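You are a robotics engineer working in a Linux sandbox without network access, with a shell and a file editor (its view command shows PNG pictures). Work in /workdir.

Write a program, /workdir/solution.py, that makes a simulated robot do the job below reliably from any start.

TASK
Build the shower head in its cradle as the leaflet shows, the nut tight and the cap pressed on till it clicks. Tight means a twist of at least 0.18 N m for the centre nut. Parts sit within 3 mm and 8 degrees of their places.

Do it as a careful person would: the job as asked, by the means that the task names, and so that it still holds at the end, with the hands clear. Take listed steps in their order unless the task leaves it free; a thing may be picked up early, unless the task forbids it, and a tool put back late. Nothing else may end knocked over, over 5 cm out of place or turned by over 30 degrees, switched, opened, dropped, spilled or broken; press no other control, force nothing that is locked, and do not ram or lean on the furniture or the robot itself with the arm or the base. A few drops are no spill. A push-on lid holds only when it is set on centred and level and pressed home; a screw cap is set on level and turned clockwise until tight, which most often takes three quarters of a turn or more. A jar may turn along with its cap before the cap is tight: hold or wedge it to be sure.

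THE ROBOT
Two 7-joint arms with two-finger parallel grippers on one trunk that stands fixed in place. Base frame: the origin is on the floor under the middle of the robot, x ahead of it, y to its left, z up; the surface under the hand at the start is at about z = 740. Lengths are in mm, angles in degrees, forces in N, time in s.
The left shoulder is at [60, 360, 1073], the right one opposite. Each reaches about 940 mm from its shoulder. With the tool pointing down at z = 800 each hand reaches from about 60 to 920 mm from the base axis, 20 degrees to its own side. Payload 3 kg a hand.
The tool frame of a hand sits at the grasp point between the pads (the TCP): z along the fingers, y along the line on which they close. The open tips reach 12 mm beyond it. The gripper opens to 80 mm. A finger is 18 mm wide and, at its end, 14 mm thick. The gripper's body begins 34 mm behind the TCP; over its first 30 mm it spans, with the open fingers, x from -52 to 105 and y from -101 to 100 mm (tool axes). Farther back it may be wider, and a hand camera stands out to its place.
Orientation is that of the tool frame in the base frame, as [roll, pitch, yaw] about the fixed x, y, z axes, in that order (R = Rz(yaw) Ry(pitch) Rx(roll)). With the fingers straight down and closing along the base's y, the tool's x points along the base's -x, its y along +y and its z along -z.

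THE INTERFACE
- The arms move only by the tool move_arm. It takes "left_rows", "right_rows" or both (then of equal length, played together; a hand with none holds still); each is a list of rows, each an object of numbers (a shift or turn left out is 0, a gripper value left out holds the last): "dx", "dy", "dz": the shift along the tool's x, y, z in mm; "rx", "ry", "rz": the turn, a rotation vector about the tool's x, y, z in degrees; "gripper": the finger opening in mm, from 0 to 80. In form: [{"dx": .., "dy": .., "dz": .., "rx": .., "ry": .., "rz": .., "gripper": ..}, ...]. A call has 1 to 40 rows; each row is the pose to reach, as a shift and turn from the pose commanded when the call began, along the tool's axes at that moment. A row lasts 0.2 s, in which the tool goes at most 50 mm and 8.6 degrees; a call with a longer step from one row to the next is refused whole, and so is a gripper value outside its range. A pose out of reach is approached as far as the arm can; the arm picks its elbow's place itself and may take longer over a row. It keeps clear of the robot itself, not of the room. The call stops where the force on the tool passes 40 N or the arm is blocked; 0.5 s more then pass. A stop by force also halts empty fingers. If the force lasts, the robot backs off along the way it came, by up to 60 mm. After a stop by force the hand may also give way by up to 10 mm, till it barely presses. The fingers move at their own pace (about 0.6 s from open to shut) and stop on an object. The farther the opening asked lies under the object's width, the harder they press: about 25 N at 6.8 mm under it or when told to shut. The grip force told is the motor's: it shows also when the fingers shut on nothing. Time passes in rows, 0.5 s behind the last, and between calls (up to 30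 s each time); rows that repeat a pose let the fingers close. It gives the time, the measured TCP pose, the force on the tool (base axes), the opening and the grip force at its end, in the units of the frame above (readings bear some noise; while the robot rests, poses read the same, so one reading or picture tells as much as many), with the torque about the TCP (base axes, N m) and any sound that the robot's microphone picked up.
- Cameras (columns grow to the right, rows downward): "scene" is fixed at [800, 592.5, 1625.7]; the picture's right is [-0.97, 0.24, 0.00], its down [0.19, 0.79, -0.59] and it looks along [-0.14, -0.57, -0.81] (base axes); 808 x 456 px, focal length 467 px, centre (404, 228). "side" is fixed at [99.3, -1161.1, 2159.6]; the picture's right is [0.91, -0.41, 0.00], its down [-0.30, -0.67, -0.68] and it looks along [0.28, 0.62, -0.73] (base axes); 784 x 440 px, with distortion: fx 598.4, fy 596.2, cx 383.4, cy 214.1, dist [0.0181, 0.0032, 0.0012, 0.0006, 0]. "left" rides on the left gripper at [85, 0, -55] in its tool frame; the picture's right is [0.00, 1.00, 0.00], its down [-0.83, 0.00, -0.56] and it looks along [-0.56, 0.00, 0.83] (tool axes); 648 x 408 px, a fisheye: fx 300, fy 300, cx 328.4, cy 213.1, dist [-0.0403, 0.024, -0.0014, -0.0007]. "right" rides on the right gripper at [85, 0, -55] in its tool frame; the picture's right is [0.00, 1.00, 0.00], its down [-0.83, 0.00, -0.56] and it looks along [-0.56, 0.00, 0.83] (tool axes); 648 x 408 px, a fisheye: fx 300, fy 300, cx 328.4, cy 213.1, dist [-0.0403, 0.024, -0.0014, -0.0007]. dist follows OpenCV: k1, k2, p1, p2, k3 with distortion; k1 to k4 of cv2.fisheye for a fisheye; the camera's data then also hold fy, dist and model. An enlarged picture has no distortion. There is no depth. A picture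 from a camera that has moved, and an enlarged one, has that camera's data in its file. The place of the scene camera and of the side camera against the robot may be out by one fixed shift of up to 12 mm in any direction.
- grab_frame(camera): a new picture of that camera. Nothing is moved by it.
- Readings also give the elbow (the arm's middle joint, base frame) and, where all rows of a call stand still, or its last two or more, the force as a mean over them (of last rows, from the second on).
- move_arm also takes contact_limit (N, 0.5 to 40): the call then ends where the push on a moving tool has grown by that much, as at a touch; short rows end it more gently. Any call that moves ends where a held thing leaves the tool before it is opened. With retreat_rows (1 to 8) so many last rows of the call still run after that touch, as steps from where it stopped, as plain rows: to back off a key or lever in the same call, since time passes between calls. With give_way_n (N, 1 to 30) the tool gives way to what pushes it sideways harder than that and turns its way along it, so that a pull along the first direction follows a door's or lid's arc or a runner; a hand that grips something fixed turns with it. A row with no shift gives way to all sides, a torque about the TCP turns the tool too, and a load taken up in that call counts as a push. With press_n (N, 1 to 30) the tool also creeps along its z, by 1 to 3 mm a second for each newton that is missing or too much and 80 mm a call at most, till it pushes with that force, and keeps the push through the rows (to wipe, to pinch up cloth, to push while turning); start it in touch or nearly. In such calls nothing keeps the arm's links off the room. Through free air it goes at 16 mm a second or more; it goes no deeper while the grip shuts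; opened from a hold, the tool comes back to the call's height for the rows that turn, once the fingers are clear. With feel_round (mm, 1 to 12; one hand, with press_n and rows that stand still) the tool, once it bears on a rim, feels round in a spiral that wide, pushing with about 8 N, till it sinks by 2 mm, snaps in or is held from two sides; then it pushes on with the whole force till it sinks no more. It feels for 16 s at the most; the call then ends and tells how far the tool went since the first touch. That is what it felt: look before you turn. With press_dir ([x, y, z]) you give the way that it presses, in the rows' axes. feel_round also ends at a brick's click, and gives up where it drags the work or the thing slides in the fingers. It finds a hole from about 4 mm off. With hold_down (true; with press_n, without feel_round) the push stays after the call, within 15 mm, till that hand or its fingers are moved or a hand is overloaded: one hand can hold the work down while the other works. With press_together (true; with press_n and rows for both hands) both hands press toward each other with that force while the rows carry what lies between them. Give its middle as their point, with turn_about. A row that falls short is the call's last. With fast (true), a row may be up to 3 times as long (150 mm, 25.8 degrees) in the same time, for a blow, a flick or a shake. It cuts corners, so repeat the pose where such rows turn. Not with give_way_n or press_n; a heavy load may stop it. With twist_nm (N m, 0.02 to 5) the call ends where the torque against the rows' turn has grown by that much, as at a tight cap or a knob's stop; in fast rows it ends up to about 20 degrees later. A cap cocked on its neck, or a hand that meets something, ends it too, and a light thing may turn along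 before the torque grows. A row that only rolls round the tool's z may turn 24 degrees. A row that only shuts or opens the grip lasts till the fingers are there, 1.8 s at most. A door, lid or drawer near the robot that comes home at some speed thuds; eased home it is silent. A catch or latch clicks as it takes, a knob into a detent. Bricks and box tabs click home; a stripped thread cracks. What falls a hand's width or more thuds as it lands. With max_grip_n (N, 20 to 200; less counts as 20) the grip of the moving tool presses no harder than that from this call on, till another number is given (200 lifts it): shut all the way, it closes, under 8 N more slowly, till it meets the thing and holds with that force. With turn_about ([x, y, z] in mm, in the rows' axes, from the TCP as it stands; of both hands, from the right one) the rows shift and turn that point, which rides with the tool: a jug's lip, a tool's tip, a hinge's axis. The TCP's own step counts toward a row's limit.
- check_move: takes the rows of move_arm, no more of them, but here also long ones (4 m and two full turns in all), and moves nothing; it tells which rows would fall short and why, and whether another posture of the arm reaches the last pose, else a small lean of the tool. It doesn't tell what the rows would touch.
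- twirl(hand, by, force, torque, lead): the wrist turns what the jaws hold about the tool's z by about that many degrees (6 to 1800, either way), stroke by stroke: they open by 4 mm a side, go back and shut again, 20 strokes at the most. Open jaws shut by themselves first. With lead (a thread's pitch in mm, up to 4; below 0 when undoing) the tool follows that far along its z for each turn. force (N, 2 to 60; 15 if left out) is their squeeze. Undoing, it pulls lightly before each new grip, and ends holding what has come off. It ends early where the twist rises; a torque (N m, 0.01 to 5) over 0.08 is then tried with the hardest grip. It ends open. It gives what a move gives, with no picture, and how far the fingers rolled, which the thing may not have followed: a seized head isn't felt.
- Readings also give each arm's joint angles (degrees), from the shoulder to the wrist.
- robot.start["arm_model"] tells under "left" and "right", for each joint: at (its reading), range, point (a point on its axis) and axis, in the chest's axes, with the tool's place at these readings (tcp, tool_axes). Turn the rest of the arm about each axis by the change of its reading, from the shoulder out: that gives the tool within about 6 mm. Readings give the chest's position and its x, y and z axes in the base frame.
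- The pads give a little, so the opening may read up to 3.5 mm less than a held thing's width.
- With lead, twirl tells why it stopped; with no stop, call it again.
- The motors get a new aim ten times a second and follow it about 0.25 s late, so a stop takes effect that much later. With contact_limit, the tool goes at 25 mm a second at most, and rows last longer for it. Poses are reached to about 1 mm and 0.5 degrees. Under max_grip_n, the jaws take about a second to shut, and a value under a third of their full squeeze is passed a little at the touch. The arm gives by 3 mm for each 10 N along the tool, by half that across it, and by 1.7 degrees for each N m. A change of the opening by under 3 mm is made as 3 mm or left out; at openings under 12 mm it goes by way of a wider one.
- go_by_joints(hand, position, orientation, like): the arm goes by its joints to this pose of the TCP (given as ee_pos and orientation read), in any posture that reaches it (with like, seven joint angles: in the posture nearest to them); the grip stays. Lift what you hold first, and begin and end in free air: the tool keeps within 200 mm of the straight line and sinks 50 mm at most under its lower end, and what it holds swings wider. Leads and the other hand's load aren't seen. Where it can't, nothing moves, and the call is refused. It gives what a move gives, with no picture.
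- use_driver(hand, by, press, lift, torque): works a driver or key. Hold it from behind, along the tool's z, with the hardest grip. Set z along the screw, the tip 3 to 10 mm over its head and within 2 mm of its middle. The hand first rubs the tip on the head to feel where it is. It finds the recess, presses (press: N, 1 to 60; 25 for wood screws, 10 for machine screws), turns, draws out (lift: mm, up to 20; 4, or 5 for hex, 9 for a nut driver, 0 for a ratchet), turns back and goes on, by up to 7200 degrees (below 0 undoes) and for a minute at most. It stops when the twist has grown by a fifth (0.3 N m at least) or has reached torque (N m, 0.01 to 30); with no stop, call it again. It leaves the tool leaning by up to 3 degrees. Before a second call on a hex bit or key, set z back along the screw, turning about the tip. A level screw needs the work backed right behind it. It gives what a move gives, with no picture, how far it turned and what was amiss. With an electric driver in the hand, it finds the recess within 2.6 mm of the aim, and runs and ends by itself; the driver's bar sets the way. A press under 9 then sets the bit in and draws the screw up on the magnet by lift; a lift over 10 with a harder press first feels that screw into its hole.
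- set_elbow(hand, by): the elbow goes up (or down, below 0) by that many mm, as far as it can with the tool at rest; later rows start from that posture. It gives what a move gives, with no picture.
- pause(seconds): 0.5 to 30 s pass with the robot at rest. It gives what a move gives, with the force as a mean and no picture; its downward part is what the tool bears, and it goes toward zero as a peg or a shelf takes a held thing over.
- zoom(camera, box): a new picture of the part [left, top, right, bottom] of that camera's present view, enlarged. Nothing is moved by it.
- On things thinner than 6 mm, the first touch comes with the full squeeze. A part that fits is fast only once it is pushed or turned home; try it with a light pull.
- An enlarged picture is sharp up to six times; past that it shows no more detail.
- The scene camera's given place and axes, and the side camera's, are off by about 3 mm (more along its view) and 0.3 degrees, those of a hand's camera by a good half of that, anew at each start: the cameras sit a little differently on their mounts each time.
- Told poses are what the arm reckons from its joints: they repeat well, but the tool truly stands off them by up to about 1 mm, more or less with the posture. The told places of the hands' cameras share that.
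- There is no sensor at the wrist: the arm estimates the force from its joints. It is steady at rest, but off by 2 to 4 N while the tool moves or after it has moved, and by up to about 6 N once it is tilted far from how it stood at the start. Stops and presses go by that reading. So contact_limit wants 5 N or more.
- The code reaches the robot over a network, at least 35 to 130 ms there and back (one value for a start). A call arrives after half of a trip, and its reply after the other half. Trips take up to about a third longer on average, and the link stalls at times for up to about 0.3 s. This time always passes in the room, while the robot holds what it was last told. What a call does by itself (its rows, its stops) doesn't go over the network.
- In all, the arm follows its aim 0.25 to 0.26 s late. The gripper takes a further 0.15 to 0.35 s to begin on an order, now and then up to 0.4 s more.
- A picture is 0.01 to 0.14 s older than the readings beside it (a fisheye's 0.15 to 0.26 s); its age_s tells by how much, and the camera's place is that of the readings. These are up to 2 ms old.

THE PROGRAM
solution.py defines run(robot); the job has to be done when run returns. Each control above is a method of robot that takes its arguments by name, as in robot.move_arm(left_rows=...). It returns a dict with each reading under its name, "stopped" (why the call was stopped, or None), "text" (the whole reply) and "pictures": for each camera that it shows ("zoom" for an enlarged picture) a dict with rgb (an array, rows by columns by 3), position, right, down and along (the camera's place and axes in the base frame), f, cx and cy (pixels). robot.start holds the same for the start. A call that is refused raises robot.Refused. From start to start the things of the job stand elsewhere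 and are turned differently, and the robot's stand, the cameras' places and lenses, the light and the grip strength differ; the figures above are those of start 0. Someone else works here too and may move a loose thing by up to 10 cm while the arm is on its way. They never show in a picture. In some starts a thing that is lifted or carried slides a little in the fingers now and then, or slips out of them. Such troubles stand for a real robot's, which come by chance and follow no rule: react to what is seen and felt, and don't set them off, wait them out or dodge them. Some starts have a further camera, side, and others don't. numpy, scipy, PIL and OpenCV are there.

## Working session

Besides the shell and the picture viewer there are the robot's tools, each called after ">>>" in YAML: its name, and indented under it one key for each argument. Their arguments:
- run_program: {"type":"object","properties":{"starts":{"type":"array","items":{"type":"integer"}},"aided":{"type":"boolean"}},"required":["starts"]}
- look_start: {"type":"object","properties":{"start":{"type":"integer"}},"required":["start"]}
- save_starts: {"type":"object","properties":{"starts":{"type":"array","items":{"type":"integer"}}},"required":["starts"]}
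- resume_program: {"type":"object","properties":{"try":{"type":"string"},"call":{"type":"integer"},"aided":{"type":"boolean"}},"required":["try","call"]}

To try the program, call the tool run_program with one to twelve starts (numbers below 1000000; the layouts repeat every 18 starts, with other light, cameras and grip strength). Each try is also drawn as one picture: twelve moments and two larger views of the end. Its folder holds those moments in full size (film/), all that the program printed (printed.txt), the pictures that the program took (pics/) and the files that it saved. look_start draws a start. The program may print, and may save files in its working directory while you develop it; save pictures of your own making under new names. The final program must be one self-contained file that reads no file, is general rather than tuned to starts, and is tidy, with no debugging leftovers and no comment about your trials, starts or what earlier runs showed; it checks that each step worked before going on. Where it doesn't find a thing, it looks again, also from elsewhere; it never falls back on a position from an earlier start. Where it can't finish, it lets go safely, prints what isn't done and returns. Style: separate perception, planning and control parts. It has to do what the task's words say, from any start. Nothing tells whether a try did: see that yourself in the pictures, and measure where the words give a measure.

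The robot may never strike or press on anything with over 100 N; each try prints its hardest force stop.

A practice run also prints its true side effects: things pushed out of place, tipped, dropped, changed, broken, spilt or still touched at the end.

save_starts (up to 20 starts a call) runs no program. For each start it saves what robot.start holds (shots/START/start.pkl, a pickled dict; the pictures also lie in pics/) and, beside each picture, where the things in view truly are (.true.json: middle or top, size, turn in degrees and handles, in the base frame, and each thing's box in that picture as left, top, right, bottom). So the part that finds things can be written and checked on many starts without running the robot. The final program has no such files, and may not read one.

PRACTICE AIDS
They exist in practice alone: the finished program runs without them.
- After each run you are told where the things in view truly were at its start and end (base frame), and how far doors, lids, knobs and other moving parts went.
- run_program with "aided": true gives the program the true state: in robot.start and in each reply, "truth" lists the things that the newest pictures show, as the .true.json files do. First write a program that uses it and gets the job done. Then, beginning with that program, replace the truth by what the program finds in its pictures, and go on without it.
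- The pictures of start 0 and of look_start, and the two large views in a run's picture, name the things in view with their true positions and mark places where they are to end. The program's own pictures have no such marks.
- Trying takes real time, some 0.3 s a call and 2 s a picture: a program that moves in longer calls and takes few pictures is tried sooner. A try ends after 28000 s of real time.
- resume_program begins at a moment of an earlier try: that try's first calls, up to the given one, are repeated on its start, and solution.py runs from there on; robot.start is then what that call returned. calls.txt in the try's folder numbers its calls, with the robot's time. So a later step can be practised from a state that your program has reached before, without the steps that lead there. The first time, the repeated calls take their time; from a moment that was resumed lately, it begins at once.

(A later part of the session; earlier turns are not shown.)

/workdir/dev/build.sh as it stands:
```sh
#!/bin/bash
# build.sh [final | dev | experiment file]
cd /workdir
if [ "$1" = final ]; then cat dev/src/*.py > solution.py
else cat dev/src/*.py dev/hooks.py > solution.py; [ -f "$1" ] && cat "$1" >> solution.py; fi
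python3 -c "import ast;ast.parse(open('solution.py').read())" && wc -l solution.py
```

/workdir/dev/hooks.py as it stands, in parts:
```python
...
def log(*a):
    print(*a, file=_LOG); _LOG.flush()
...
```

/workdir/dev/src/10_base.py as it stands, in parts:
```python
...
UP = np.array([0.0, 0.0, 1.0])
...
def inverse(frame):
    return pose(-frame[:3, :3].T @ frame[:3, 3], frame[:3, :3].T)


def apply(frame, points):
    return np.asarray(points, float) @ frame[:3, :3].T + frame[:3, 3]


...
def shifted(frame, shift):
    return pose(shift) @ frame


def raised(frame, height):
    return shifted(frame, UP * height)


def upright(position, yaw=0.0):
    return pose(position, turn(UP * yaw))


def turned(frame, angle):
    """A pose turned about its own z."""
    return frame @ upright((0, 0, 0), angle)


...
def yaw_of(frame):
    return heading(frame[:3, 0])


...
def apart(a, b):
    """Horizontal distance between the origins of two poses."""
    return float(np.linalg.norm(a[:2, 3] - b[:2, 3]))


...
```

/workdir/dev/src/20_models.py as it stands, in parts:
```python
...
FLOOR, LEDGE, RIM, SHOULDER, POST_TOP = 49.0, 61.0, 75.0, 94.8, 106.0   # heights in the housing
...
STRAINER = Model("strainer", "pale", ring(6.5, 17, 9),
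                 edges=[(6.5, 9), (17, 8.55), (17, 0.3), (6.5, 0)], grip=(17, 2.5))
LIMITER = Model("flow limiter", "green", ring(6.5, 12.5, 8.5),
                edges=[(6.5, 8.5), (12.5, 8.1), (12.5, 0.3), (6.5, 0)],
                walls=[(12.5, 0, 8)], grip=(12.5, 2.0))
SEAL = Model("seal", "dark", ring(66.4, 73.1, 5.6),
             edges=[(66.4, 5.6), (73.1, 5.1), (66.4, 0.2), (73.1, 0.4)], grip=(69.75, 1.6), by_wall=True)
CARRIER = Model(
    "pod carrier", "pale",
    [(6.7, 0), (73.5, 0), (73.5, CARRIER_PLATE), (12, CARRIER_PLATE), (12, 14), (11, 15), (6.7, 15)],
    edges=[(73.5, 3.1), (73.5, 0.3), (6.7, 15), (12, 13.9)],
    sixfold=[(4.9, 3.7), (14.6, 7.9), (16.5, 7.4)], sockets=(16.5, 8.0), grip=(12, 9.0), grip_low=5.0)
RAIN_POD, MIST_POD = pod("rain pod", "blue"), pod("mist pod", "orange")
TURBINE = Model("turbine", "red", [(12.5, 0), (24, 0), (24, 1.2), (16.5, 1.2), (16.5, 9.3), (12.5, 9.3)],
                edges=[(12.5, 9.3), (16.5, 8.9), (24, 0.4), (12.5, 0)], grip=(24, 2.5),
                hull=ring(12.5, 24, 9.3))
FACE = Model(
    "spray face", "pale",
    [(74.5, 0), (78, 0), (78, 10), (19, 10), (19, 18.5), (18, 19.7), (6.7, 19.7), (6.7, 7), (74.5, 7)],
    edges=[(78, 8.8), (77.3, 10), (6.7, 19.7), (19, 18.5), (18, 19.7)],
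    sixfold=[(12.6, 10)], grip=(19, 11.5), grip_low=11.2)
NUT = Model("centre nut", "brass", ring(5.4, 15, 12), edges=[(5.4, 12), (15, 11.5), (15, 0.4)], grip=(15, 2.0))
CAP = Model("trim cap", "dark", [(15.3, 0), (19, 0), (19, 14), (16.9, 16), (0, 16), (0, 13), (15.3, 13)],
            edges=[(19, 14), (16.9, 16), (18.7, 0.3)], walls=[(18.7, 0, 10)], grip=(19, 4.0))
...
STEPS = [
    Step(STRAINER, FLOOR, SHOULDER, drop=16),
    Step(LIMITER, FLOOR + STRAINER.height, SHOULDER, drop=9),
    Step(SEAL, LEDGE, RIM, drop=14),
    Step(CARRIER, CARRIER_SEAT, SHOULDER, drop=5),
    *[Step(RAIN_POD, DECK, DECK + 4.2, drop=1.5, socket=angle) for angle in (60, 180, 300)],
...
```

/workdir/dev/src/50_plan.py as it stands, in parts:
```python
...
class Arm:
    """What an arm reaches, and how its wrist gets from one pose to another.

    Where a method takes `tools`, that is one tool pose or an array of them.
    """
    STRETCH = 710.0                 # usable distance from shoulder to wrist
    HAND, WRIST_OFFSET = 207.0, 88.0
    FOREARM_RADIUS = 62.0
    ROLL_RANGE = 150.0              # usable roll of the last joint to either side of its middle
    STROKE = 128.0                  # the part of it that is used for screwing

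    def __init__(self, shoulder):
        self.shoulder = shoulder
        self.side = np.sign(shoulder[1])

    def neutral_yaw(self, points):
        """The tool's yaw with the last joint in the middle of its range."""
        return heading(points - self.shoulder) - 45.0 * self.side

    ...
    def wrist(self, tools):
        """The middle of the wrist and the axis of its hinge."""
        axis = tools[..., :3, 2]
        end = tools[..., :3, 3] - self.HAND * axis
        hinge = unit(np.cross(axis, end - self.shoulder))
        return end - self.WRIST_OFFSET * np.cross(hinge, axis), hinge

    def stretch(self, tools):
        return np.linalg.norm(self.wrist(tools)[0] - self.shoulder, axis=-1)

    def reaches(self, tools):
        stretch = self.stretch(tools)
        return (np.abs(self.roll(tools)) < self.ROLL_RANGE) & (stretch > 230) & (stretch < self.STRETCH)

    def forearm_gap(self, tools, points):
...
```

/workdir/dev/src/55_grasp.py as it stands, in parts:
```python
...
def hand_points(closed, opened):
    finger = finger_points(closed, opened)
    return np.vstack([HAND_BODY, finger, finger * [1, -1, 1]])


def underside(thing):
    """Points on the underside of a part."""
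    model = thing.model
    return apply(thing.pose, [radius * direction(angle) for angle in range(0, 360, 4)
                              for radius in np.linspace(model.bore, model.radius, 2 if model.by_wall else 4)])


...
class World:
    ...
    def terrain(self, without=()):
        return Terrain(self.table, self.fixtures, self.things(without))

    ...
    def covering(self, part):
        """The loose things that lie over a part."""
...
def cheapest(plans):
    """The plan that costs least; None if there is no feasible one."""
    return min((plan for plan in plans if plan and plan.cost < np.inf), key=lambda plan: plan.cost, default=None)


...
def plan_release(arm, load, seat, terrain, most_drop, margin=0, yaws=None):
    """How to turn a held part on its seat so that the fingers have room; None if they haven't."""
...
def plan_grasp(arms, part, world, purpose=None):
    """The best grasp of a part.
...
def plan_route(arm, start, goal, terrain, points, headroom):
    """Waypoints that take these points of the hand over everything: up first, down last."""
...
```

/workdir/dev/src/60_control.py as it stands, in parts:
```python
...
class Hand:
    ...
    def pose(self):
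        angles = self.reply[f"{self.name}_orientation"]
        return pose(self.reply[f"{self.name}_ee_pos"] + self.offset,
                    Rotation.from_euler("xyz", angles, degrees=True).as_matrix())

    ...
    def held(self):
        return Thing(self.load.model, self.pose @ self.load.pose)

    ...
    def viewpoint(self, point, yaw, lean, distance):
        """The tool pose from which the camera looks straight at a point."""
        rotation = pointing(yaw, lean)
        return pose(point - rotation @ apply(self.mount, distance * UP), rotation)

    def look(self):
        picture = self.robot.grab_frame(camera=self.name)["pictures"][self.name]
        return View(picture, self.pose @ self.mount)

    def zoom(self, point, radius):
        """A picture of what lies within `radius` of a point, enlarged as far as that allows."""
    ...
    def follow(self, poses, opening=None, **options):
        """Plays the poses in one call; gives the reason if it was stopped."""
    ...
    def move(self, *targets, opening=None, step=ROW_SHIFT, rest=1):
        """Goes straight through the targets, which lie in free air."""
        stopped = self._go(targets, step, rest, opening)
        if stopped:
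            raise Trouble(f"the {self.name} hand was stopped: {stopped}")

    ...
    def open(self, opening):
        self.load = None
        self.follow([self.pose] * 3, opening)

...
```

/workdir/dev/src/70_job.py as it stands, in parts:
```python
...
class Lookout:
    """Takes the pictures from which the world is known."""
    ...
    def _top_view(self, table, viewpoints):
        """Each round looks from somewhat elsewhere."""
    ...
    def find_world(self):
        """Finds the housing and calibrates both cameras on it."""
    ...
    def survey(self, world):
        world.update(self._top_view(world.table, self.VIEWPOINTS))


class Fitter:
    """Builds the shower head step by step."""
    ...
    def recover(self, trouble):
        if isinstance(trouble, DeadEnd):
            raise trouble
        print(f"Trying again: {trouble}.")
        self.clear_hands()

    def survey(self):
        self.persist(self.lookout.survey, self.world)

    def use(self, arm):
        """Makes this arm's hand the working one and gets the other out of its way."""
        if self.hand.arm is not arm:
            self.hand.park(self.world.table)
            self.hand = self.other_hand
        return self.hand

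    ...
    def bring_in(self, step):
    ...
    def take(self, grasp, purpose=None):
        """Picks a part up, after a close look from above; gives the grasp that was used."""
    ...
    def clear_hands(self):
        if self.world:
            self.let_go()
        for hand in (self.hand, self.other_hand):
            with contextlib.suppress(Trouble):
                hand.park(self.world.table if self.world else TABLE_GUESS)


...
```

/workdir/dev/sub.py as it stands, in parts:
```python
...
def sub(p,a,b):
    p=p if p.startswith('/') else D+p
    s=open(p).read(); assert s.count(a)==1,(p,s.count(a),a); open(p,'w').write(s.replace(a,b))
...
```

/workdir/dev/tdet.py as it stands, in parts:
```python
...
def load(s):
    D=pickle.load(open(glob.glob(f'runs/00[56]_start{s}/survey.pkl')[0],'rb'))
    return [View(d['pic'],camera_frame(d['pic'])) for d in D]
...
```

```bash
cd /workdir; cp -r dev/src dev/old/src_027; cat dev/sub.py; cat dev/resume.py; cat dev/e7.py; cat dev/wl.py | head -40
```

```text
D='/workdir/dev/src/'
def sub(p,a,b):
    p=p if p.startswith('/') else D+p
    s=open(p).read(); assert s.count(a)==1,(p,s.count(a),a); open(p,'w').write(s.replace(a,b))
def cut(p,a,b,new):
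    """replace from the start of a up to the start of b (None: end of file)"""
    p=p if p.startswith('/') else D+p
    s=open(p).read(); assert s.count(a)==1,(p,s.count(a),a); i=s.index(a); j=len(s) if b is None else s.index(b,i+1); open(p,'w').write(s[:i]+new+s[j:])
def experiment(robot):
    now = robot.start
    S, K, N = min(CASES.items(), key=lambda c: abs(c[0] - now['t']))[1]
    robot.start = _pk.load(open('/workdir/shots/%d/start.pkl' % S, 'rb'))
    f = Fitter(robot)
    for h in f.hands: h._read(now)
    f.world = w = f.lookout.find_world()
    for step in STEPS[:K]: w.add_fitted(Thing(step.model, w.seat(step)), step)
    f.survey()
    for step in STEPS[K:K + N]: f.bring_in(step)
    f.clear_hands()
def experiment(robot):
    now = robot.start
    S, K, N = min(CASES.items(), key=lambda c: abs(c[0] - now['t']))[1]
    robot.start = _pk.load(open('/workdir/shots/%d/start.pkl' % S, 'rb'))
    f = Fitter(robot)
    for h in f.hands: h._read(now)
    f.world = w = f.lookout.find_world()
    for step in STEPS[:K]: w.add_fitted(Thing(step.model, w.seat(step)), step)
    f.survey()
    for step in STEPS[K:K + N]: f.bring_in(step)
    f.clear_hands()
CASES={152:(7,1,1),546:(13,9,1)}
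import sys,time,glob,pickle,json
for f in sorted(glob.glob('dev/src/[1-5]*.py')): exec(open(f).read())
np.set_printoptions(precision=1,suppress=True,linewidth=170)
MODELS={m.name:m for m in (STRAINER,LIMITER,SEAL,CARRIER,RAIN_POD,MIST_POD,TURBINE,FACE,NUT,CAP)}
WORLDS=pickle.load(open('dev/worlds.pkl','rb'))
ARMS=[Arm(np.array([60,360,1073.])),Arm(np.array([60,-360,1073.]))]
def world(s):
    d=WORLDS[s]; w=World(Thing(HOUSING,d['h'].copy())); w.fixtures=d['fix']; w.room=d['room']; w.loose=[Thing(MODELS[n],p.copy()) for n,p in d['things']]; return w
```

```bash
cd /workdir; PYTHONPATH=dev python3 - <<'E'
from sub import *
sub('50_plan.py','''    STRETCH = 710.0                 # usable distance from shoulder to wrist
''','''    FOLD, STRETCH = 235.0, 710.0    # usable distances from shoulder to wrist
''')
sub('50_plan.py','''        stretch = self.stretch(tools)
        return (np.abs(self.roll(tools)) < self.ROLL_RANGE) & (stretch > 230) & (stretch < self.STRETCH)
''','''        """Whether the arm reaches these poses and can rise from them."""
        spans = self.wrist(tools)[0] - self.shoulder
        return ((np.abs(self.roll(tools)) < self.ROLL_RANGE) & (np.linalg.norm(spans, axis=-1) < self.STRETCH)
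                & (np.linalg.norm(spans[..., :2], axis=-1) > self.FOLD))
''')
E
cat > dev/e8.py <<'E'
def _drop(f, model, d, rng):
    w = f.world
    parts = [t for t in w.loose if t.model is model and not w.covering(t)]
    g = cheapest(plan_grasp(f.arms, p, w) for p in parts)
    if g is None: return
    f.take(g); h = f.hand
    side = np.append(rng.normal(size=2) * (0 if model.large else 18), 0)
    goal = shifted(raised(upright(w.housing.pose[:3, 3], yaw_of(h.held.pose)), 113), side) @ inverse(h.load.pose)
    if not h.arm.reaches(goal):
        r = plan_release(h.arm, h.load, raised(w.housing.pose, 113), w.terrain(), 30)
        goal = shifted(turned(raised(w.housing.pose, 113), r.yaw), side) @ inverse(h.load.pose)
    pts = np.vstack([hand_points(0, h.opening), underside(h.load)])
    route = plan_route(h.arm, h.pose, goal, w.terrain(), pts, 35)
    ds = [apart(p @ h.load.pose, w.housing.pose) for p in route]
    k = next((i for i, x in enumerate(ds) if x < d), len(ds) - 1)
    h.move(*route[:k + 1], step=22, rest=0)
    log('DROP', model.name, 'd=%.0f' % ds[k], h.held.pose[:3, 3])
    h.load = None
    h.follow([h.pose] * 3, min(80, model.width + 20))
    h.move(raised(h.pose, 40))
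def experiment(robot):
    seed = int(np.asarray(robot.start['pictures']['left']['rgb']).sum())
    rng = np.random.default_rng(seed)
    try: idx = int(open('/workdir/dev/counter').read())
    except Exception: idx = 0
    K, drops = PLAN[seed % len(PLAN)]
    log('PLAN', K)
    f = Fitter(robot)
    f.world = w = f.lookout.find_world(); f.survey()
    for step in STEPS[:K]: f.bring_in(step)
    for model in drops:
        try: _drop(f, model, rng.uniform(80, 150) if model.large else rng.uniform(35, 100), rng)
        except Trouble as t: f.recover(t)
    f.clear_hands()
    V = []
    def keep(v, kind): V.append(dict(kind=kind, rgb=v.rgb, frame=v.frame, f=v.focal[0], fy=v.focal[1], cx=v.centre[0], cy=v.centre[1], model=v.model, dist=v.distortion))
    tv = f.lookout._top_view(w.table, Lookout.VIEWPOINTS)
    for v in tv.views: keep(v, 'survey')
    c = apply(w.housing.pose, RIM * UP)
    for h in f.hands:
        f.use(h.arm)
        for roll, dist in ((80, 300), (0, 260), (-80, 220)):
            tool = h.viewpoint(c, h.arm.neutral_yaw(c) + h.arm.side * roll, 0, dist)
            if h.arm.reaches(tool):
                h.move(tool, rest=2); keep(h.look(), 'whole'); keep(h.zoom(c, 110), 'zoom')
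    f.clear_hands()
    _pk.dump(dict(views=V, K=K, h=w.housing.pose, fitted=[(t.model.name, t.pose) for t in w.fitted], loose=[(t.model.name, t.pose) for t in w.loose], fix=w.fixtures, room=w.room, drops=[m.name for m in drops]), open('drop.pkl', 'wb'))
PLAN = [(0, [STRAINER, LIMITER, NUT, CAP]), (2, [SEAL, TURBINE]), (3, [CARRIER]), (4, [RAIN_POD, RAIN_POD, MIST_POD, MIST_POD, TURBINE]),
        (7, [MIST_POD, MIST_POD, MIST_POD, CAP]), (0, [FACE, LIMITER]), (0, [CARRIER, RAIN_POD, MIST_POD]), (0, [SEAL, STRAINER, RAIN_POD, MIST_POD])]
E
dev/build.sh dev/e8.py
```

```text
2081 solution.py
```

>>> run_program:
  starts: [200,201,202,203,204,205,206,207,208,209]
  aided: true

```text
start 200: the program ran to its end; ended at 310 s after 182 calls; force stops 0; side effects: none; picture: runs/028_start200/film.png
truly, at the start (base frame, mm): white strainer middle [446.0, 105.0, 744.0], turned -146.0 degrees; flow limiter middle [474.0, -266.0, 744.0], turned 49.0 degrees; rubber seal middle [585.0, 245.0, 753.0], turned -90.0 degrees; pod carrier middle [629.0, 434.0, 747.0], turned -12.0 degrees; rain pod middle [623.0, -63.0, 750.0], turned 2.0 degrees; mist pod middle [380.0, -64.0, 750.0], turned -56.0 degrees; rain pod middle [517.0, -16.0, 750.0], turned -180.0 degrees; mist pod middle [799.0, 35.0, 750.0], turned 22.0 degrees; rain pod middle [536.0, -92.0, 750.0], turned 87.0 degrees; mist pod middle [732.0, -62.0, 750.0], turned -167.0 degrees; pulse turbine middle [802.0, -60.0, 745.0], turned 177.0 degrees; spray face middle [677.0, -332.0, 750.0], turned 154.0 degrees; centre nut middle [532.0, 30.0, 746.0], turned 10.0 degrees; trim cap middle [760.0, 339.0, 748.0], turned 2.0 degrees; shower housing middle [650.0, 50.0, 796.0], turned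 -90.0 degrees
truly, at the end (base frame, mm): white strainer middle [650.0, 51.0, 793.0], turned -142.0 degrees; flow limiter middle [651.0, 50.0, 802.0], turned 66.0 degrees; rubber seal middle [650.0, 50.0, 804.0], turned -70.0 degrees; pod carrier middle [561.0, 457.0, 747.0], turned -12.0 degrees; rain pod middle [623.0, -63.0, 750.0], turned 2.0 degrees; mist pod middle [380.0, -64.0, 750.0], turned -56.0 degrees; rain pod middle [517.0, -16.0, 750.0], turned -180.0 degrees; mist pod middle [799.0, 35.0, 750.0], turned 22.0 degrees; rain pod middle [536.0, -92.0, 750.0], turned 87.0 degrees; mist pod middle [732.0, -62.0, 750.0], turned -167.0 degrees; pulse turbine middle [802.0, -60.0, 745.0], turned 177.0 degrees; spray face middle [677.0, -332.0, 750.0], turned 154.0 degrees; centre nut middle [532.0, 30.0, 746.0], turned 10.0 degrees; trim cap middle [760.0, 339.0, 748.0], turned 2.0 degrees
Trying again: the fingers didn't close on the pod carrier.

start 201: the program ran to its end; ended at 238 s after 144 calls; force stops 0; side effects: none; picture: runs/028_start201/film.png
truly, at the start (base frame, mm): white strainer middle [819.0, -40.0, 744.0], turned -58.0 degrees; flow limiter middle [615.0, -166.0, 744.0], turned 70.0 degrees; rubber seal middle [585.0, 195.0, 753.0], turned -90.0 degrees; pod carrier middle [765.0, 195.0, 757.0], turned -90.0 degrees; rain pod middle [462.0, -309.0, 750.0], turned 161.0 degrees; mist pod middle [517.0, -429.0, 750.0], turned 17.0 degrees; rain pod middle [538.0, -127.0, 750.0], turned -49.0 degrees; mist pod middle [595.0, -408.0, 750.0], turned 124.0 degrees; rain pod middle [459.0, -190.0, 750.0], turned -110.0 degrees; mist pod middle [833.0, -386.0, 750.0], turned -84.0 degrees; pulse turbine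 middle [601.0, -255.0, 745.0], turned -149.0 degrees; spray face middle [676.0, -229.0, 760.0], turned -109.0 degrees; centre nut middle [760.0, 334.0, 746.0], turned -166.0 degrees; trim cap middle [689.0, 332.0, 748.0], turned 27.0 degrees; shower housing middle [650.0, 0.0, 796.0], turned -90.0 degrees
truly, at the end (base frame, mm): white strainer middle [819.0, -40.0, 744.0], turned -58.0 degrees; flow limiter middle [615.0, -166.0, 744.0], turned 70.0 degrees; rubber seal middle [585.0, 195.0, 753.0], turned -90.0 degrees; pod carrier middle [725.0, 143.0, 756.0], turned -64.0 degrees; rain pod middle [625.0, -30.0, 799.0], turned 160.0 degrees; mist pod middle [674.0, -128.0, 750.0], turned 18.0 degrees; rain pod middle [538.0, -127.0, 750.0], turned -49.0 degrees; mist pod middle [595.0, -408.0, 750.0], turned 124.0 degrees; rain pod middle [459.0, -190.0, 750.0], turned -110.0 degrees; mist pod middle [833.0, -386.0, 750.0], turned -84.0 degrees; pulse turbine middle [601.0, -255.0, 745.0], turned -149.0 degrees; spray face middle [676.0, -229.0, 760.0], turned -109.0 degrees; centre nut middle [760.0, 334.0, 746.0], turned -166.0 degrees; trim cap middle [689.0, 332.0, 748.0], turned 27.0 degrees
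Trying again: the pod carrier slipped out of the left hand.

start 202: the program ran to its end; ended at 246 s after 148 calls; force stops 0; side effects: none; picture: runs/028_start202/film.png
truly, at the start (base frame, mm): white strainer middle [482.0, -38.0, 744.0], turned 130.0 degrees; flow limiter middle [490.0, -136.0, 744.0], turned 71.0 degrees; rubber seal middle [585.0, 95.0, 753.0], turned -90.0 degrees; pod carrier middle [765.0, 95.0, 757.0], turned -90.0 degrees; rain pod middle [812.0, -67.0, 750.0], turned -172.0 degrees; mist pod middle [409.0, -145.0, 750.0], turned 60.0 degrees; rain pod middle [543.0, -336.0, 750.0], turned -9.0 degrees; mist pod middle [668.0, -344.0, 750.0], turned 104.0 degrees; rain pod middle [596.0, -295.0, 750.0], turned -92.0 degrees; mist pod middle [569.0, -474.0, 750.0], turned -162.0 degrees; pulse turbine middle [742.0, -482.0, 745.0], turned -177.0 degrees; spray face middle [820.0, -436.0, 755.0], turned -154.0 degrees; centre nut middle [628.0, 327.0, 746.0], turned 142.0 degrees; trim cap middle [760.0, -13.0, 748.0], turned -2.0 degrees; shower housing middle [650.0, -100.0, 796.0], turned -90.0 degrees
truly, at the end (base frame, mm): white strainer middle [607.0, -116.0, 793.0], turned 162.0 degrees; flow limiter middle [635.0, -111.0, 793.0], turned 176.0 degrees; rubber seal middle [585.0, 95.0, 753.0], turned -90.0 degrees; pod carrier middle [765.0, 95.0, 757.0], turned -90.0 degrees; rain pod middle [812.0, -67.0, 750.0], turned -172.0 degrees; mist pod middle [409.0, -145.0, 750.0], turned 60.0 degrees; rain pod middle [543.0, -336.0, 750.0], turned -9.0 degrees; mist pod middle [668.0, -344.0, 750.0], turned 104.0 degrees; rain pod middle [596.0, -295.0, 750.0], turned -92.0 degrees; mist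 pod middle [569.0, -474.0, 750.0], turned -162.0 degrees; pulse turbine middle [742.0, -482.0, 745.0], turned -177.0 degrees; spray face middle [820.0, -436.0, 755.0], turned -154.0 degrees; centre nut middle [626.0, -64.0, 795.0], turned 141.0 degrees; trim cap middle [764.0, -66.0, 748.0], turned -8.0 degrees
Trying again: the trim cap isn't where it was seen.

start 203: the program ran to its end; ended at 382 s after 220 calls; force stops 0; side effects: none; picture: runs/028_start203/film.png
truly, at the start (base frame, mm): white strainer middle [619.0, -380.0, 744.0], turned 51.0 degrees; flow limiter middle [502.0, -338.0, 744.0], turned -59.0 degrees; rubber seal middle [585.0, 195.0, 753.0], turned -90.0 degrees; pod carrier middle [781.0, 185.0, 757.0], turned -70.0 degrees; rain pod middle [580.0, -313.0, 750.0], turned 44.0 degrees; mist pod middle [572.0, -111.0, 750.0], turned -14.0 degrees; rain pod middle [452.0, -139.0, 750.0], turned -26.0 degrees; mist pod middle [428.0, -1.0, 750.0], turned 149.0 degrees; rain pod middle [687.0, -477.0, 750.0], turned 74.0 degrees; mist pod middle [852.0, -37.0, 750.0], turned -38.0 degrees; pulse turbine middle [776.0, -87.0, 745.0], turned -20.0 degrees; spray face middle [829.0, -368.0, 750.0], turned -18.0 degrees; centre nut middle [770.0, 346.0, 746.0], turned 137.0 degrees; trim cap middle [677.0, 440.0, 748.0], turned -103.0 degrees; shower housing middle [650.0, 0.0, 796.0], turned -90.0 degrees
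truly, at the end (base frame, mm): white strainer middle [650.0, -1.0, 793.0], turned 85.0 degrees; flow limiter middle [651.0, 0.0, 802.0], turned -31.0 degrees; rubber seal middle [619.0, -102.0, 786.0], turned -155.0 degrees; pod carrier middle [781.0, 185.0, 757.0], turned -70.0 degrees; rain pod middle [580.0, -313.0, 750.0], turned 44.0 degrees; mist pod middle [572.0, -111.0, 750.0], turned -14.0 degrees; rain pod middle [452.0, -139.0, 750.0], turned -26.0 degrees; mist pod middle [428.0, -1.0, 750.0], turned 149.0 degrees; rain pod middle [687.0, -477.0, 750.0], turned 74.0 degrees; mist pod middle [829.0, -76.0, 750.0], turned -50.0 degrees; pulse turbine middle [693.0, -23.0, 813.0], turned 51.0 degrees; spray face middle [829.0, -368.0, 750.0], turned -18.0 degrees; centre nut middle [770.0, 346.0, 746.0], turned 137.0 degrees; trim cap middle [677.0, 440.0, 748.0], turned -103.0 degrees

start 204: the program ran to its end; ended at 259 s after 154 calls; force stops 0; side effects: none; picture: runs/028_start204/film.png
truly, at the start (base frame, mm): white strainer middle [819.0, -71.0, 744.0], turned -149.0 degrees; flow limiter middle [774.0, -150.0, 744.0], turned -10.0 degrees; rubber seal middle [585.0, 95.0, 753.0], turned -90.0 degrees; pod carrier middle [765.0, 95.0, 757.0], turned -90.0 degrees; rain pod middle [476.0, -309.0, 750.0], turned 81.0 degrees; mist pod middle [545.0, -401.0, 750.0], turned 159.0 degrees; rain pod middle [636.0, -335.0, 750.0], turned 56.0 degrees; mist pod middle [560.0, -532.0, 750.0], turned -45.0 degrees; rain pod middle [603.0, -253.0, 750.0], turned -75.0 degrees; mist pod middle [552.0, -268.0, 750.0], turned 10.0 degrees; pulse turbine middle [932.0, -351.0, 745.0], turned -95.0 degrees; spray face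 middle [749.0, -472.0, 750.0], turned -92.0 degrees; centre nut middle [516.0, 267.0, 746.0], turned 46.0 degrees; trim cap middle [679.0, 249.0, 748.0], turned -114.0 degrees; shower housing middle [650.0, -100.0, 796.0], turned -90.0 degrees
truly, at the end (base frame, mm): white strainer middle [682.0, -78.0, 793.0], turned -148.0 degrees; flow limiter middle [774.0, -150.0, 744.0], turned -10.0 degrees; rubber seal middle [613.0, 36.0, 782.0], turned -95.0 degrees; pod carrier middle [765.0, 95.0, 757.0], turned -90.0 degrees; rain pod middle [677.0, -107.0, 802.0], turned 104.0 degrees; mist pod middle [545.0, -401.0, 750.0], turned 159.0 degrees; rain pod middle [636.0, -335.0, 750.0], turned 56.0 degrees; mist pod middle [553.0, -537.0, 750.0], turned -54.0 degrees; rain pod middle [603.0, -253.0, 750.0], turned -75.0 degrees; mist pod middle [552.0, -268.0, 750.0], turned 10.0 degrees; pulse turbine middle [932.0, -351.0, 745.0], turned -95.0 degrees; spray face middle [749.0, -472.0, 750.0], turned -92.0 degrees; centre nut middle [516.0, 267.0, 746.0], turned 46.0 degrees; trim cap middle [679.0, 249.0, 748.0], turned -114.0 degrees
Trying again: the mist pod slipped out of the right hand.

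start 205: the program ran to its end; ended at 243 s after 145 calls; force stops 0; side effects: none; picture: runs/028_start205/film.png
truly, at the start (base frame, mm): white strainer middle [519.0, -63.0, 744.0], turned 106.0 degrees; flow limiter middle [791.0, -48.0, 744.0], turned -75.0 degrees; rubber seal middle [585.0, 195.0, 753.0], turned -90.0 degrees; pod carrier middle [765.0, 195.0, 757.0], turned -90.0 degrees; rain pod middle [597.0, -330.0, 750.0], turned -120.0 degrees; mist pod middle [637.0, -261.0, 750.0], turned -117.0 degrees; rain pod middle [534.0, -210.0, 750.0], turned 138.0 degrees; mist pod middle [518.0, -459.0, 750.0], turned -165.0 degrees; rain pod middle [442.0, -6.0, 750.0], turned 60.0 degrees; mist pod middle [474.0, -334.0, 750.0], turned 177.0 degrees; pulse turbine middle [389.0, -204.0, 745.0], turned 75.0 degrees; spray face middle [756.0, -471.0, 750.0], turned 63.0 degrees; centre nut middle [569.0, 392.0, 746.0], turned 65.0 degrees; trim cap middle [837.0, 405.0, 748.0], turned 64.0 degrees; shower housing middle [650.0, 0.0, 796.0], turned -90.0 degrees
truly, at the end (base frame, mm): white strainer middle [519.0, -63.0, 744.0], turned 106.0 degrees; flow limiter middle [791.0, -48.0, 744.0], turned -75.0 degrees; rubber seal middle [585.0, 195.0, 753.0], turned -90.0 degrees; pod carrier middle [718.0, 115.0, 792.0], turned -87.0 degrees; rain pod middle [615.0, -137.0, 750.0], turned 107.0 degrees; mist pod middle [637.0, -261.0, 750.0], turned -117.0 degrees; rain pod middle [534.0, -210.0, 750.0], turned 138.0 degrees; mist pod middle [647.0, -26.0, 799.0], turned -165.0 degrees; rain pod middle [442.0, -6.0, 750.0], turned 60.0 degrees; mist pod middle [474.0, -334.0, 750.0], turned 177.0 degrees; pulse turbine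 middle [389.0, -204.0, 745.0], turned 75.0 degrees; spray face middle [756.0, -471.0, 750.0], turned 63.0 degrees; centre nut middle [569.0, 392.0, 746.0], turned 65.0 degrees; trim cap middle [837.0, 405.0, 748.0], turned 64.0 degrees

start 206: the program ran to its end; ended at 290 s after 186 calls; force stops 0; side effects: none; picture: runs/028_start206/film.png
truly, at the start (base frame, mm): white strainer middle [572.0, -40.0, 744.0], turned -88.0 degrees; flow limiter middle [468.0, -25.0, 744.0], turned -134.0 degrees; rubber seal middle [585.0, 295.0, 753.0], turned -90.0 degrees; pod carrier middle [765.0, 295.0, 757.0], turned -90.0 degrees; rain pod middle [575.0, -184.0, 750.0], turned 117.0 degrees; mist pod middle [473.0, 118.0, 750.0], turned -8.0 degrees; rain pod middle [635.0, -274.0, 750.0], turned -92.0 degrees; mist pod middle [417.0, 83.0, 750.0], turned 50.0 degrees; rain pod middle [630.0, -203.0, 750.0], turned -13.0 degrees; mist pod middle [721.0, -222.0, 750.0], turned 14.0 degrees; pulse turbine middle [839.0, -264.0, 745.0], turned -147.0 degrees; spray face middle [701.0, -79.0, 755.0], turned -90.0 degrees; centre nut middle [620.0, 432.0, 746.0], turned -142.0 degrees; trim cap middle [595.0, 549.0, 748.0], turned -133.0 degrees; shower housing middle [650.0, 100.0, 796.0], turned -90.0 degrees
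truly, at the end (base frame, mm): white strainer middle [650.0, 100.0, 793.0], turned -82.0 degrees; flow limiter middle [650.0, 101.0, 802.0], turned -136.0 degrees; rubber seal middle [650.0, 100.0, 804.0], turned -65.0 degrees; pod carrier middle [714.0, 240.0, 756.0], turned -99.0 degrees; rain pod middle [575.0, -184.0, 750.0], turned 117.0 degrees; mist pod middle [473.0, 118.0, 750.0], turned -8.0 degrees; rain pod middle [635.0, -274.0, 750.0], turned -92.0 degrees; mist pod middle [417.0, 83.0, 750.0], turned 50.0 degrees; rain pod middle [630.0, -203.0, 750.0], turned -13.0 degrees; mist pod middle [721.0, -222.0, 750.0], turned 14.0 degrees; pulse turbine middle [839.0, -264.0, 745.0], turned -147.0 degrees; spray face middle [701.0, -79.0, 755.0], turned -90.0 degrees; centre nut middle [620.0, 432.0, 746.0], turned -142.0 degrees; trim cap middle [595.0, 549.0, 748.0], turned -133.0 degrees

start 207: the program ran to its end; ended at 472 s after 290 calls; force stops 0; side effects: none; picture: runs/028_start207/film.png
truly, at the start (base frame, mm): white strainer middle [646.0, 80.0, 744.0], turned -114.0 degrees; flow limiter middle [532.0, -430.0, 744.0], turned -172.0 degrees; rubber seal middle [585.0, 145.0, 753.0], turned -90.0 degrees; pod carrier middle [774.0, 188.0, 757.0], turned 82.0 degrees; rain pod middle [487.0, -20.0, 750.0], turned -126.0 degrees; mist pod middle [739.0, -407.0, 750.0], turned 54.0 degrees; rain pod middle [410.0, -129.0, 750.0], turned 154.0 degrees; mist pod middle [564.0, -214.0, 750.0], turned -147.0 degrees; rain pod middle [522.0, -356.0, 750.0], turned 115.0 degrees; mist pod middle [515.0, -292.0, 750.0], turned -121.0 degrees; pulse turbine middle [642.0, -197.0, 745.0], turned -46.0 degrees;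 spray face middle [774.0, -271.0, 759.0], turned -94.0 degrees; centre nut middle [627.0, 256.0, 746.0], turned 58.0 degrees; trim cap middle [501.0, 260.0, 748.0], turned 96.0 degrees; shower housing middle [650.0, -50.0, 796.0], turned -90.0 degrees
truly, at the end (base frame, mm): flow limiter middle [650.0, -50.0, 802.0], turned -135.0 degrees; rubber seal middle [651.0, -50.0, 804.0], turned -107.0 degrees; pod carrier middle [650.0, -50.0, 814.0], turned 90.0 degrees; rain pod middle [487.0, -20.0, 750.0], turned -126.0 degrees; mist pod middle [715.0, -194.0, 754.0], turned 88.0 degrees; rain pod middle [494.0, -121.0, 750.0], turned 122.0 degrees; mist pod middle [564.0, -214.0, 750.0], turned -147.0 degrees; rain pod middle [613.0, -75.0, 825.0], turned 114.0 degrees; mist pod middle [669.0, -88.0, 824.0], turned 93.0 degrees; pulse turbine middle [642.0, -104.0, 827.0], turned -21.0 degrees; spray face middle [774.0, -271.0, 759.0], turned -94.0 degrees; centre nut middle [627.0, 256.0, 746.0], turned 58.0 degrees; trim cap middle [501.0, 260.0, 748.0], turned 96.0 degrees

start 208: the program ran to its end; ended at 489 s after 279 calls; force stops 0; side effects: none; picture: runs/028_start208/film.png
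truly, at the start (base frame, mm): white strainer middle [641.0, 101.0, 744.0], turned -19.0 degrees; flow limiter middle [867.0, -30.0, 744.0], turned -170.0 degrees; rubber seal middle [585.0, 95.0, 753.0], turned -90.0 degrees; pod carrier middle [754.0, 147.0, 756.0], turned 92.0 degrees; rain pod middle [730.0, -469.0, 750.0], turned 142.0 degrees; mist pod middle [807.0, -459.0, 750.0], turned -131.0 degrees; rain pod middle [377.0, -339.0, 750.0], turned 171.0 degrees; mist pod middle [336.0, -258.0, 750.0], turned -59.0 degrees; rain pod middle [490.0, -15.0, 750.0], turned -88.0 degrees; mist pod middle [893.0, -469.0, 750.0], turned 14.0 degrees; pulse turbine middle [924.0, -332.0, 745.0], turned -107.0 degrees; spray face middle [782.0, -331.0, 757.0], turned -97.0 degrees; centre nut middle [639.0, 318.0, 746.0], turned -43.0 degrees; trim cap middle [607.0, 239.0, 748.0], turned 121.0 degrees; shower housing middle [650.0, -100.0, 796.0], turned -90.0 degrees
truly, at the end (base frame, mm): white strainer middle [649.0, -100.0, 793.0], turned -24.0 degrees; flow limiter middle [650.0, -99.0, 802.0], turned -169.0 degrees; rubber seal middle [650.0, -99.0, 804.0], turned -71.0 degrees; pod carrier middle [704.0, 62.0, 757.0], turned 104.0 degrees; rain pod middle [730.0, -469.0, 750.0], turned 142.0 degrees; mist pod middle [807.0, -459.0, 750.0], turned -131.0 degrees; rain pod middle [377.0, -339.0, 750.0], turned 171.0 degrees; mist pod middle [336.0, -258.0, 750.0], turned -59.0 degrees; rain pod middle [490.0, -15.0, 750.0], turned -88.0 degrees; mist pod middle [893.0, -469.0, 750.0], turned 14.0 degrees; pulse turbine middle [897.0, -323.0, 745.0], turned -100.0 degrees; spray face middle [782.0, -331.0, 757.0], turned -97.0 degrees; centre nut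 middle [639.0, 318.0, 746.0], turned -43.0 degrees; trim cap middle [607.0, 239.0, 748.0], turned 121.0 degrees

start 209: the program ran to its end; ended at 257 s after 154 calls; force stops 0; side effects: none; picture: runs/028_start209/film.png
truly, at the start (base frame, mm): white strainer middle [409.0, -50.0, 744.0], turned -7.0 degrees; flow limiter middle [517.0, -145.0, 744.0], turned -53.0 degrees; rubber seal middle [585.0, 198.0, 753.0], turned -91.0 degrees; pod carrier middle [765.0, 195.0, 757.0], turned -90.0 degrees; rain pod middle [588.0, -304.0, 750.0], turned -17.0 degrees; mist pod middle [513.0, -89.0, 750.0], turned 123.0 degrees; rain pod middle [358.0, -365.0, 750.0], turned -128.0 degrees; mist pod middle [478.0, -318.0, 750.0], turned -176.0 degrees; rain pod middle [613.0, -209.0, 750.0], turned 112.0 degrees; mist pod middle [507.0, -404.0, 750.0], turned -70.0 degrees; pulse turbine middle [694.0, -360.0, 745.0], turned -175.0 degrees; spray face middle [759.0, -272.0, 757.0], turned 28.0 degrees; centre nut middle [596.0, 335.0, 746.0], turned -5.0 degrees; trim cap middle [843.0, 318.0, 748.0], turned -60.0 degrees; shower housing middle [650.0, 0.0, 796.0], turned -90.0 degrees
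truly, at the end (base frame, mm): white strainer middle [616.0, -1.0, 793.0], turned -8.0 degrees; flow limiter middle [612.0, -65.0, 819.0], turned -53.0 degrees; rubber seal middle [585.0, 198.0, 753.0], turned -91.0 degrees; pod carrier middle [765.0, 195.0, 757.0], turned -90.0 degrees; rain pod middle [588.0, -304.0, 750.0], turned -17.0 degrees; mist pod middle [513.0, -89.0, 750.0], turned 123.0 degrees; rain pod middle [358.0, -365.0, 750.0], turned -128.0 degrees; mist pod middle [478.0, -318.0, 750.0], turned -176.0 degrees; rain pod middle [613.0, -209.0, 750.0], turned 112.0 degrees; mist pod middle [507.0, -404.0, 750.0], turned -70.0 degrees; pulse turbine middle [694.0, -360.0, 745.0], turned -175.0 degrees; spray face middle [759.0, -272.0, 757.0], turned 28.0 degrees; centre nut middle [642.0, 20.0, 795.0], turned 4.0 degrees; trim cap middle [677.0, 14.0, 797.0], turned -26.0 degrees
```

```bash
cd /workdir; python3 - <<'E'
import glob,pickle,cv2,numpy as np,re
tiles=[]
for d in sorted(glob.glob('runs/028_*')):
    D=pickle.load(open(d+'/drop.pkl','rb'))
    L=open(d+'/log.txt').read().split('\n')
    last={}
    drops=[l for l in L if l.startswith('DROP')]
    i0=next((i for i,l in enumerate(L) if l.startswith('DROP')),len(L))
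    print(d[-3:],D['K'],[' '.join(x.split()[1:4]) for x in drops])
    print('    ',sorted({re.sub(r'\s+TRUE #\d+ ','',l).split(' yaw')[0][:14]+' t'+l.split('tilt')[1] for l in L[-60:] if 'TRUE' in l and not l.endswith('tilt 0')}))
    w=[v for v in D['views'] if v['kind']=='whole'][0]
    im=w['rgb'][20:400,134:514,::-1]
    im=(255*(im/255.)**0.7).astype(np.uint8).copy()
    cv2.putText(im,d[-3:],(5,25),0,.8,(0,255,255),2); tiles.append(im)
cv2.imwrite('view/drops.png',np.vstack([np.hstack(tiles[:5]),np.hstack(tiles[5:])]))
E
```

```text
200 3 []
     []
201 0 ['rain pod d=40', 'mist pod d=90']
     []
202 0 ['strainer d=56 [600.31', 'flow limiter d=64', 'centre nut d=53']
     ['flow limiter [ t 180', 'white strainer t 180']
203 2 ['seal d=134 [', 'turbine d=70 [710.02']
     ['pulse turbine  t 88', 'rubber seal [6 t 37']
204 0 ['seal d=137 [606.07', 'strainer d=38 [681.8', 'rain pod d=55']
     ['rain pod [677. t 105']
205 0 ['pod carrier d=122', 'rain pod d=93', 'mist pod d=28']
     ['rain pod [615. t 180']
206 3 ['pod carrier d=105']
     ['pod carrier [7 t 7']
207 4 ['rain pod d=56', 'rain pod d=90', 'mist pod d=75', 'mist pod d=52', 'turbine d=54 [']
     ['mist pod [660. t 107', 'mist pod [669. t 104', 'mist pod [671. t 90', 'pulse turbine  t 1', 'pulse turbine  t 32', 'rain pod [613. t 21']
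208 3 ['pod carrier d=142']
     ['pod carrier [7 t 3', 'pod carrier [7 t 7']
209 0 ['strainer d=33 [617.11', 'flow limiter d=75', 'centre nut d=65', 'trim cap d=61']
     ['centre nut [64 t 180', 'trim cap [677. t 180']
```

View /workdir/view/drops.png

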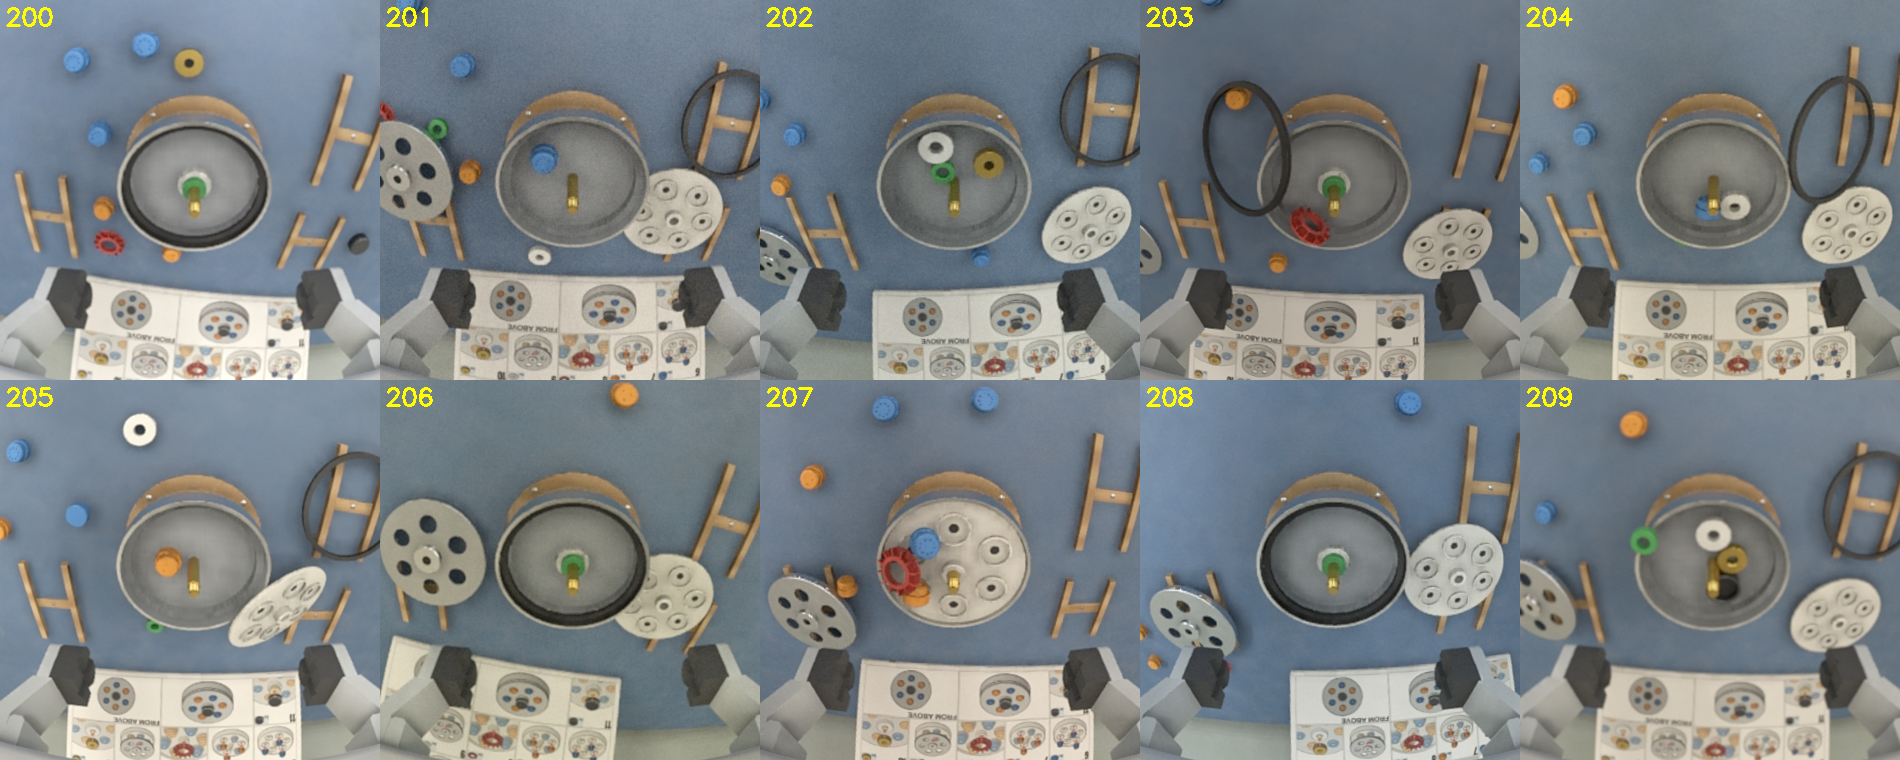

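```bash
cd /workdir; python3 - <<'E'
import glob,pickle,cv2,numpy as np,re
tiles=[]
for s,ks in ((203,(0,2)),(204,(0,2)),(207,(1,3)),(209,(1,3))):
    D=pickle.load(open('runs/028_start%d/drop.pkl'%s,'rb'))
    Z=[v for v in D['views'] if v['kind']=='zoom']
    for k in ks:
        im=cv2.resize(Z[k]['rgb'][...,::-1],(480,480),interpolation=cv2.INTER_AREA)
        im=(255*(im/255.)**0.7).astype(np.uint8).copy()
        cv2.putText(im,'%d/%d of %d'%(s,k,len(Z)),(5,25),0,.8,(0,255,255),2); tiles.append(im)
cv2.imwrite('view/drops.png',np.vstack([np.hstack(tiles[:4]),np.hstack(tiles[4:])]))
E
```

```text
(no output)
```

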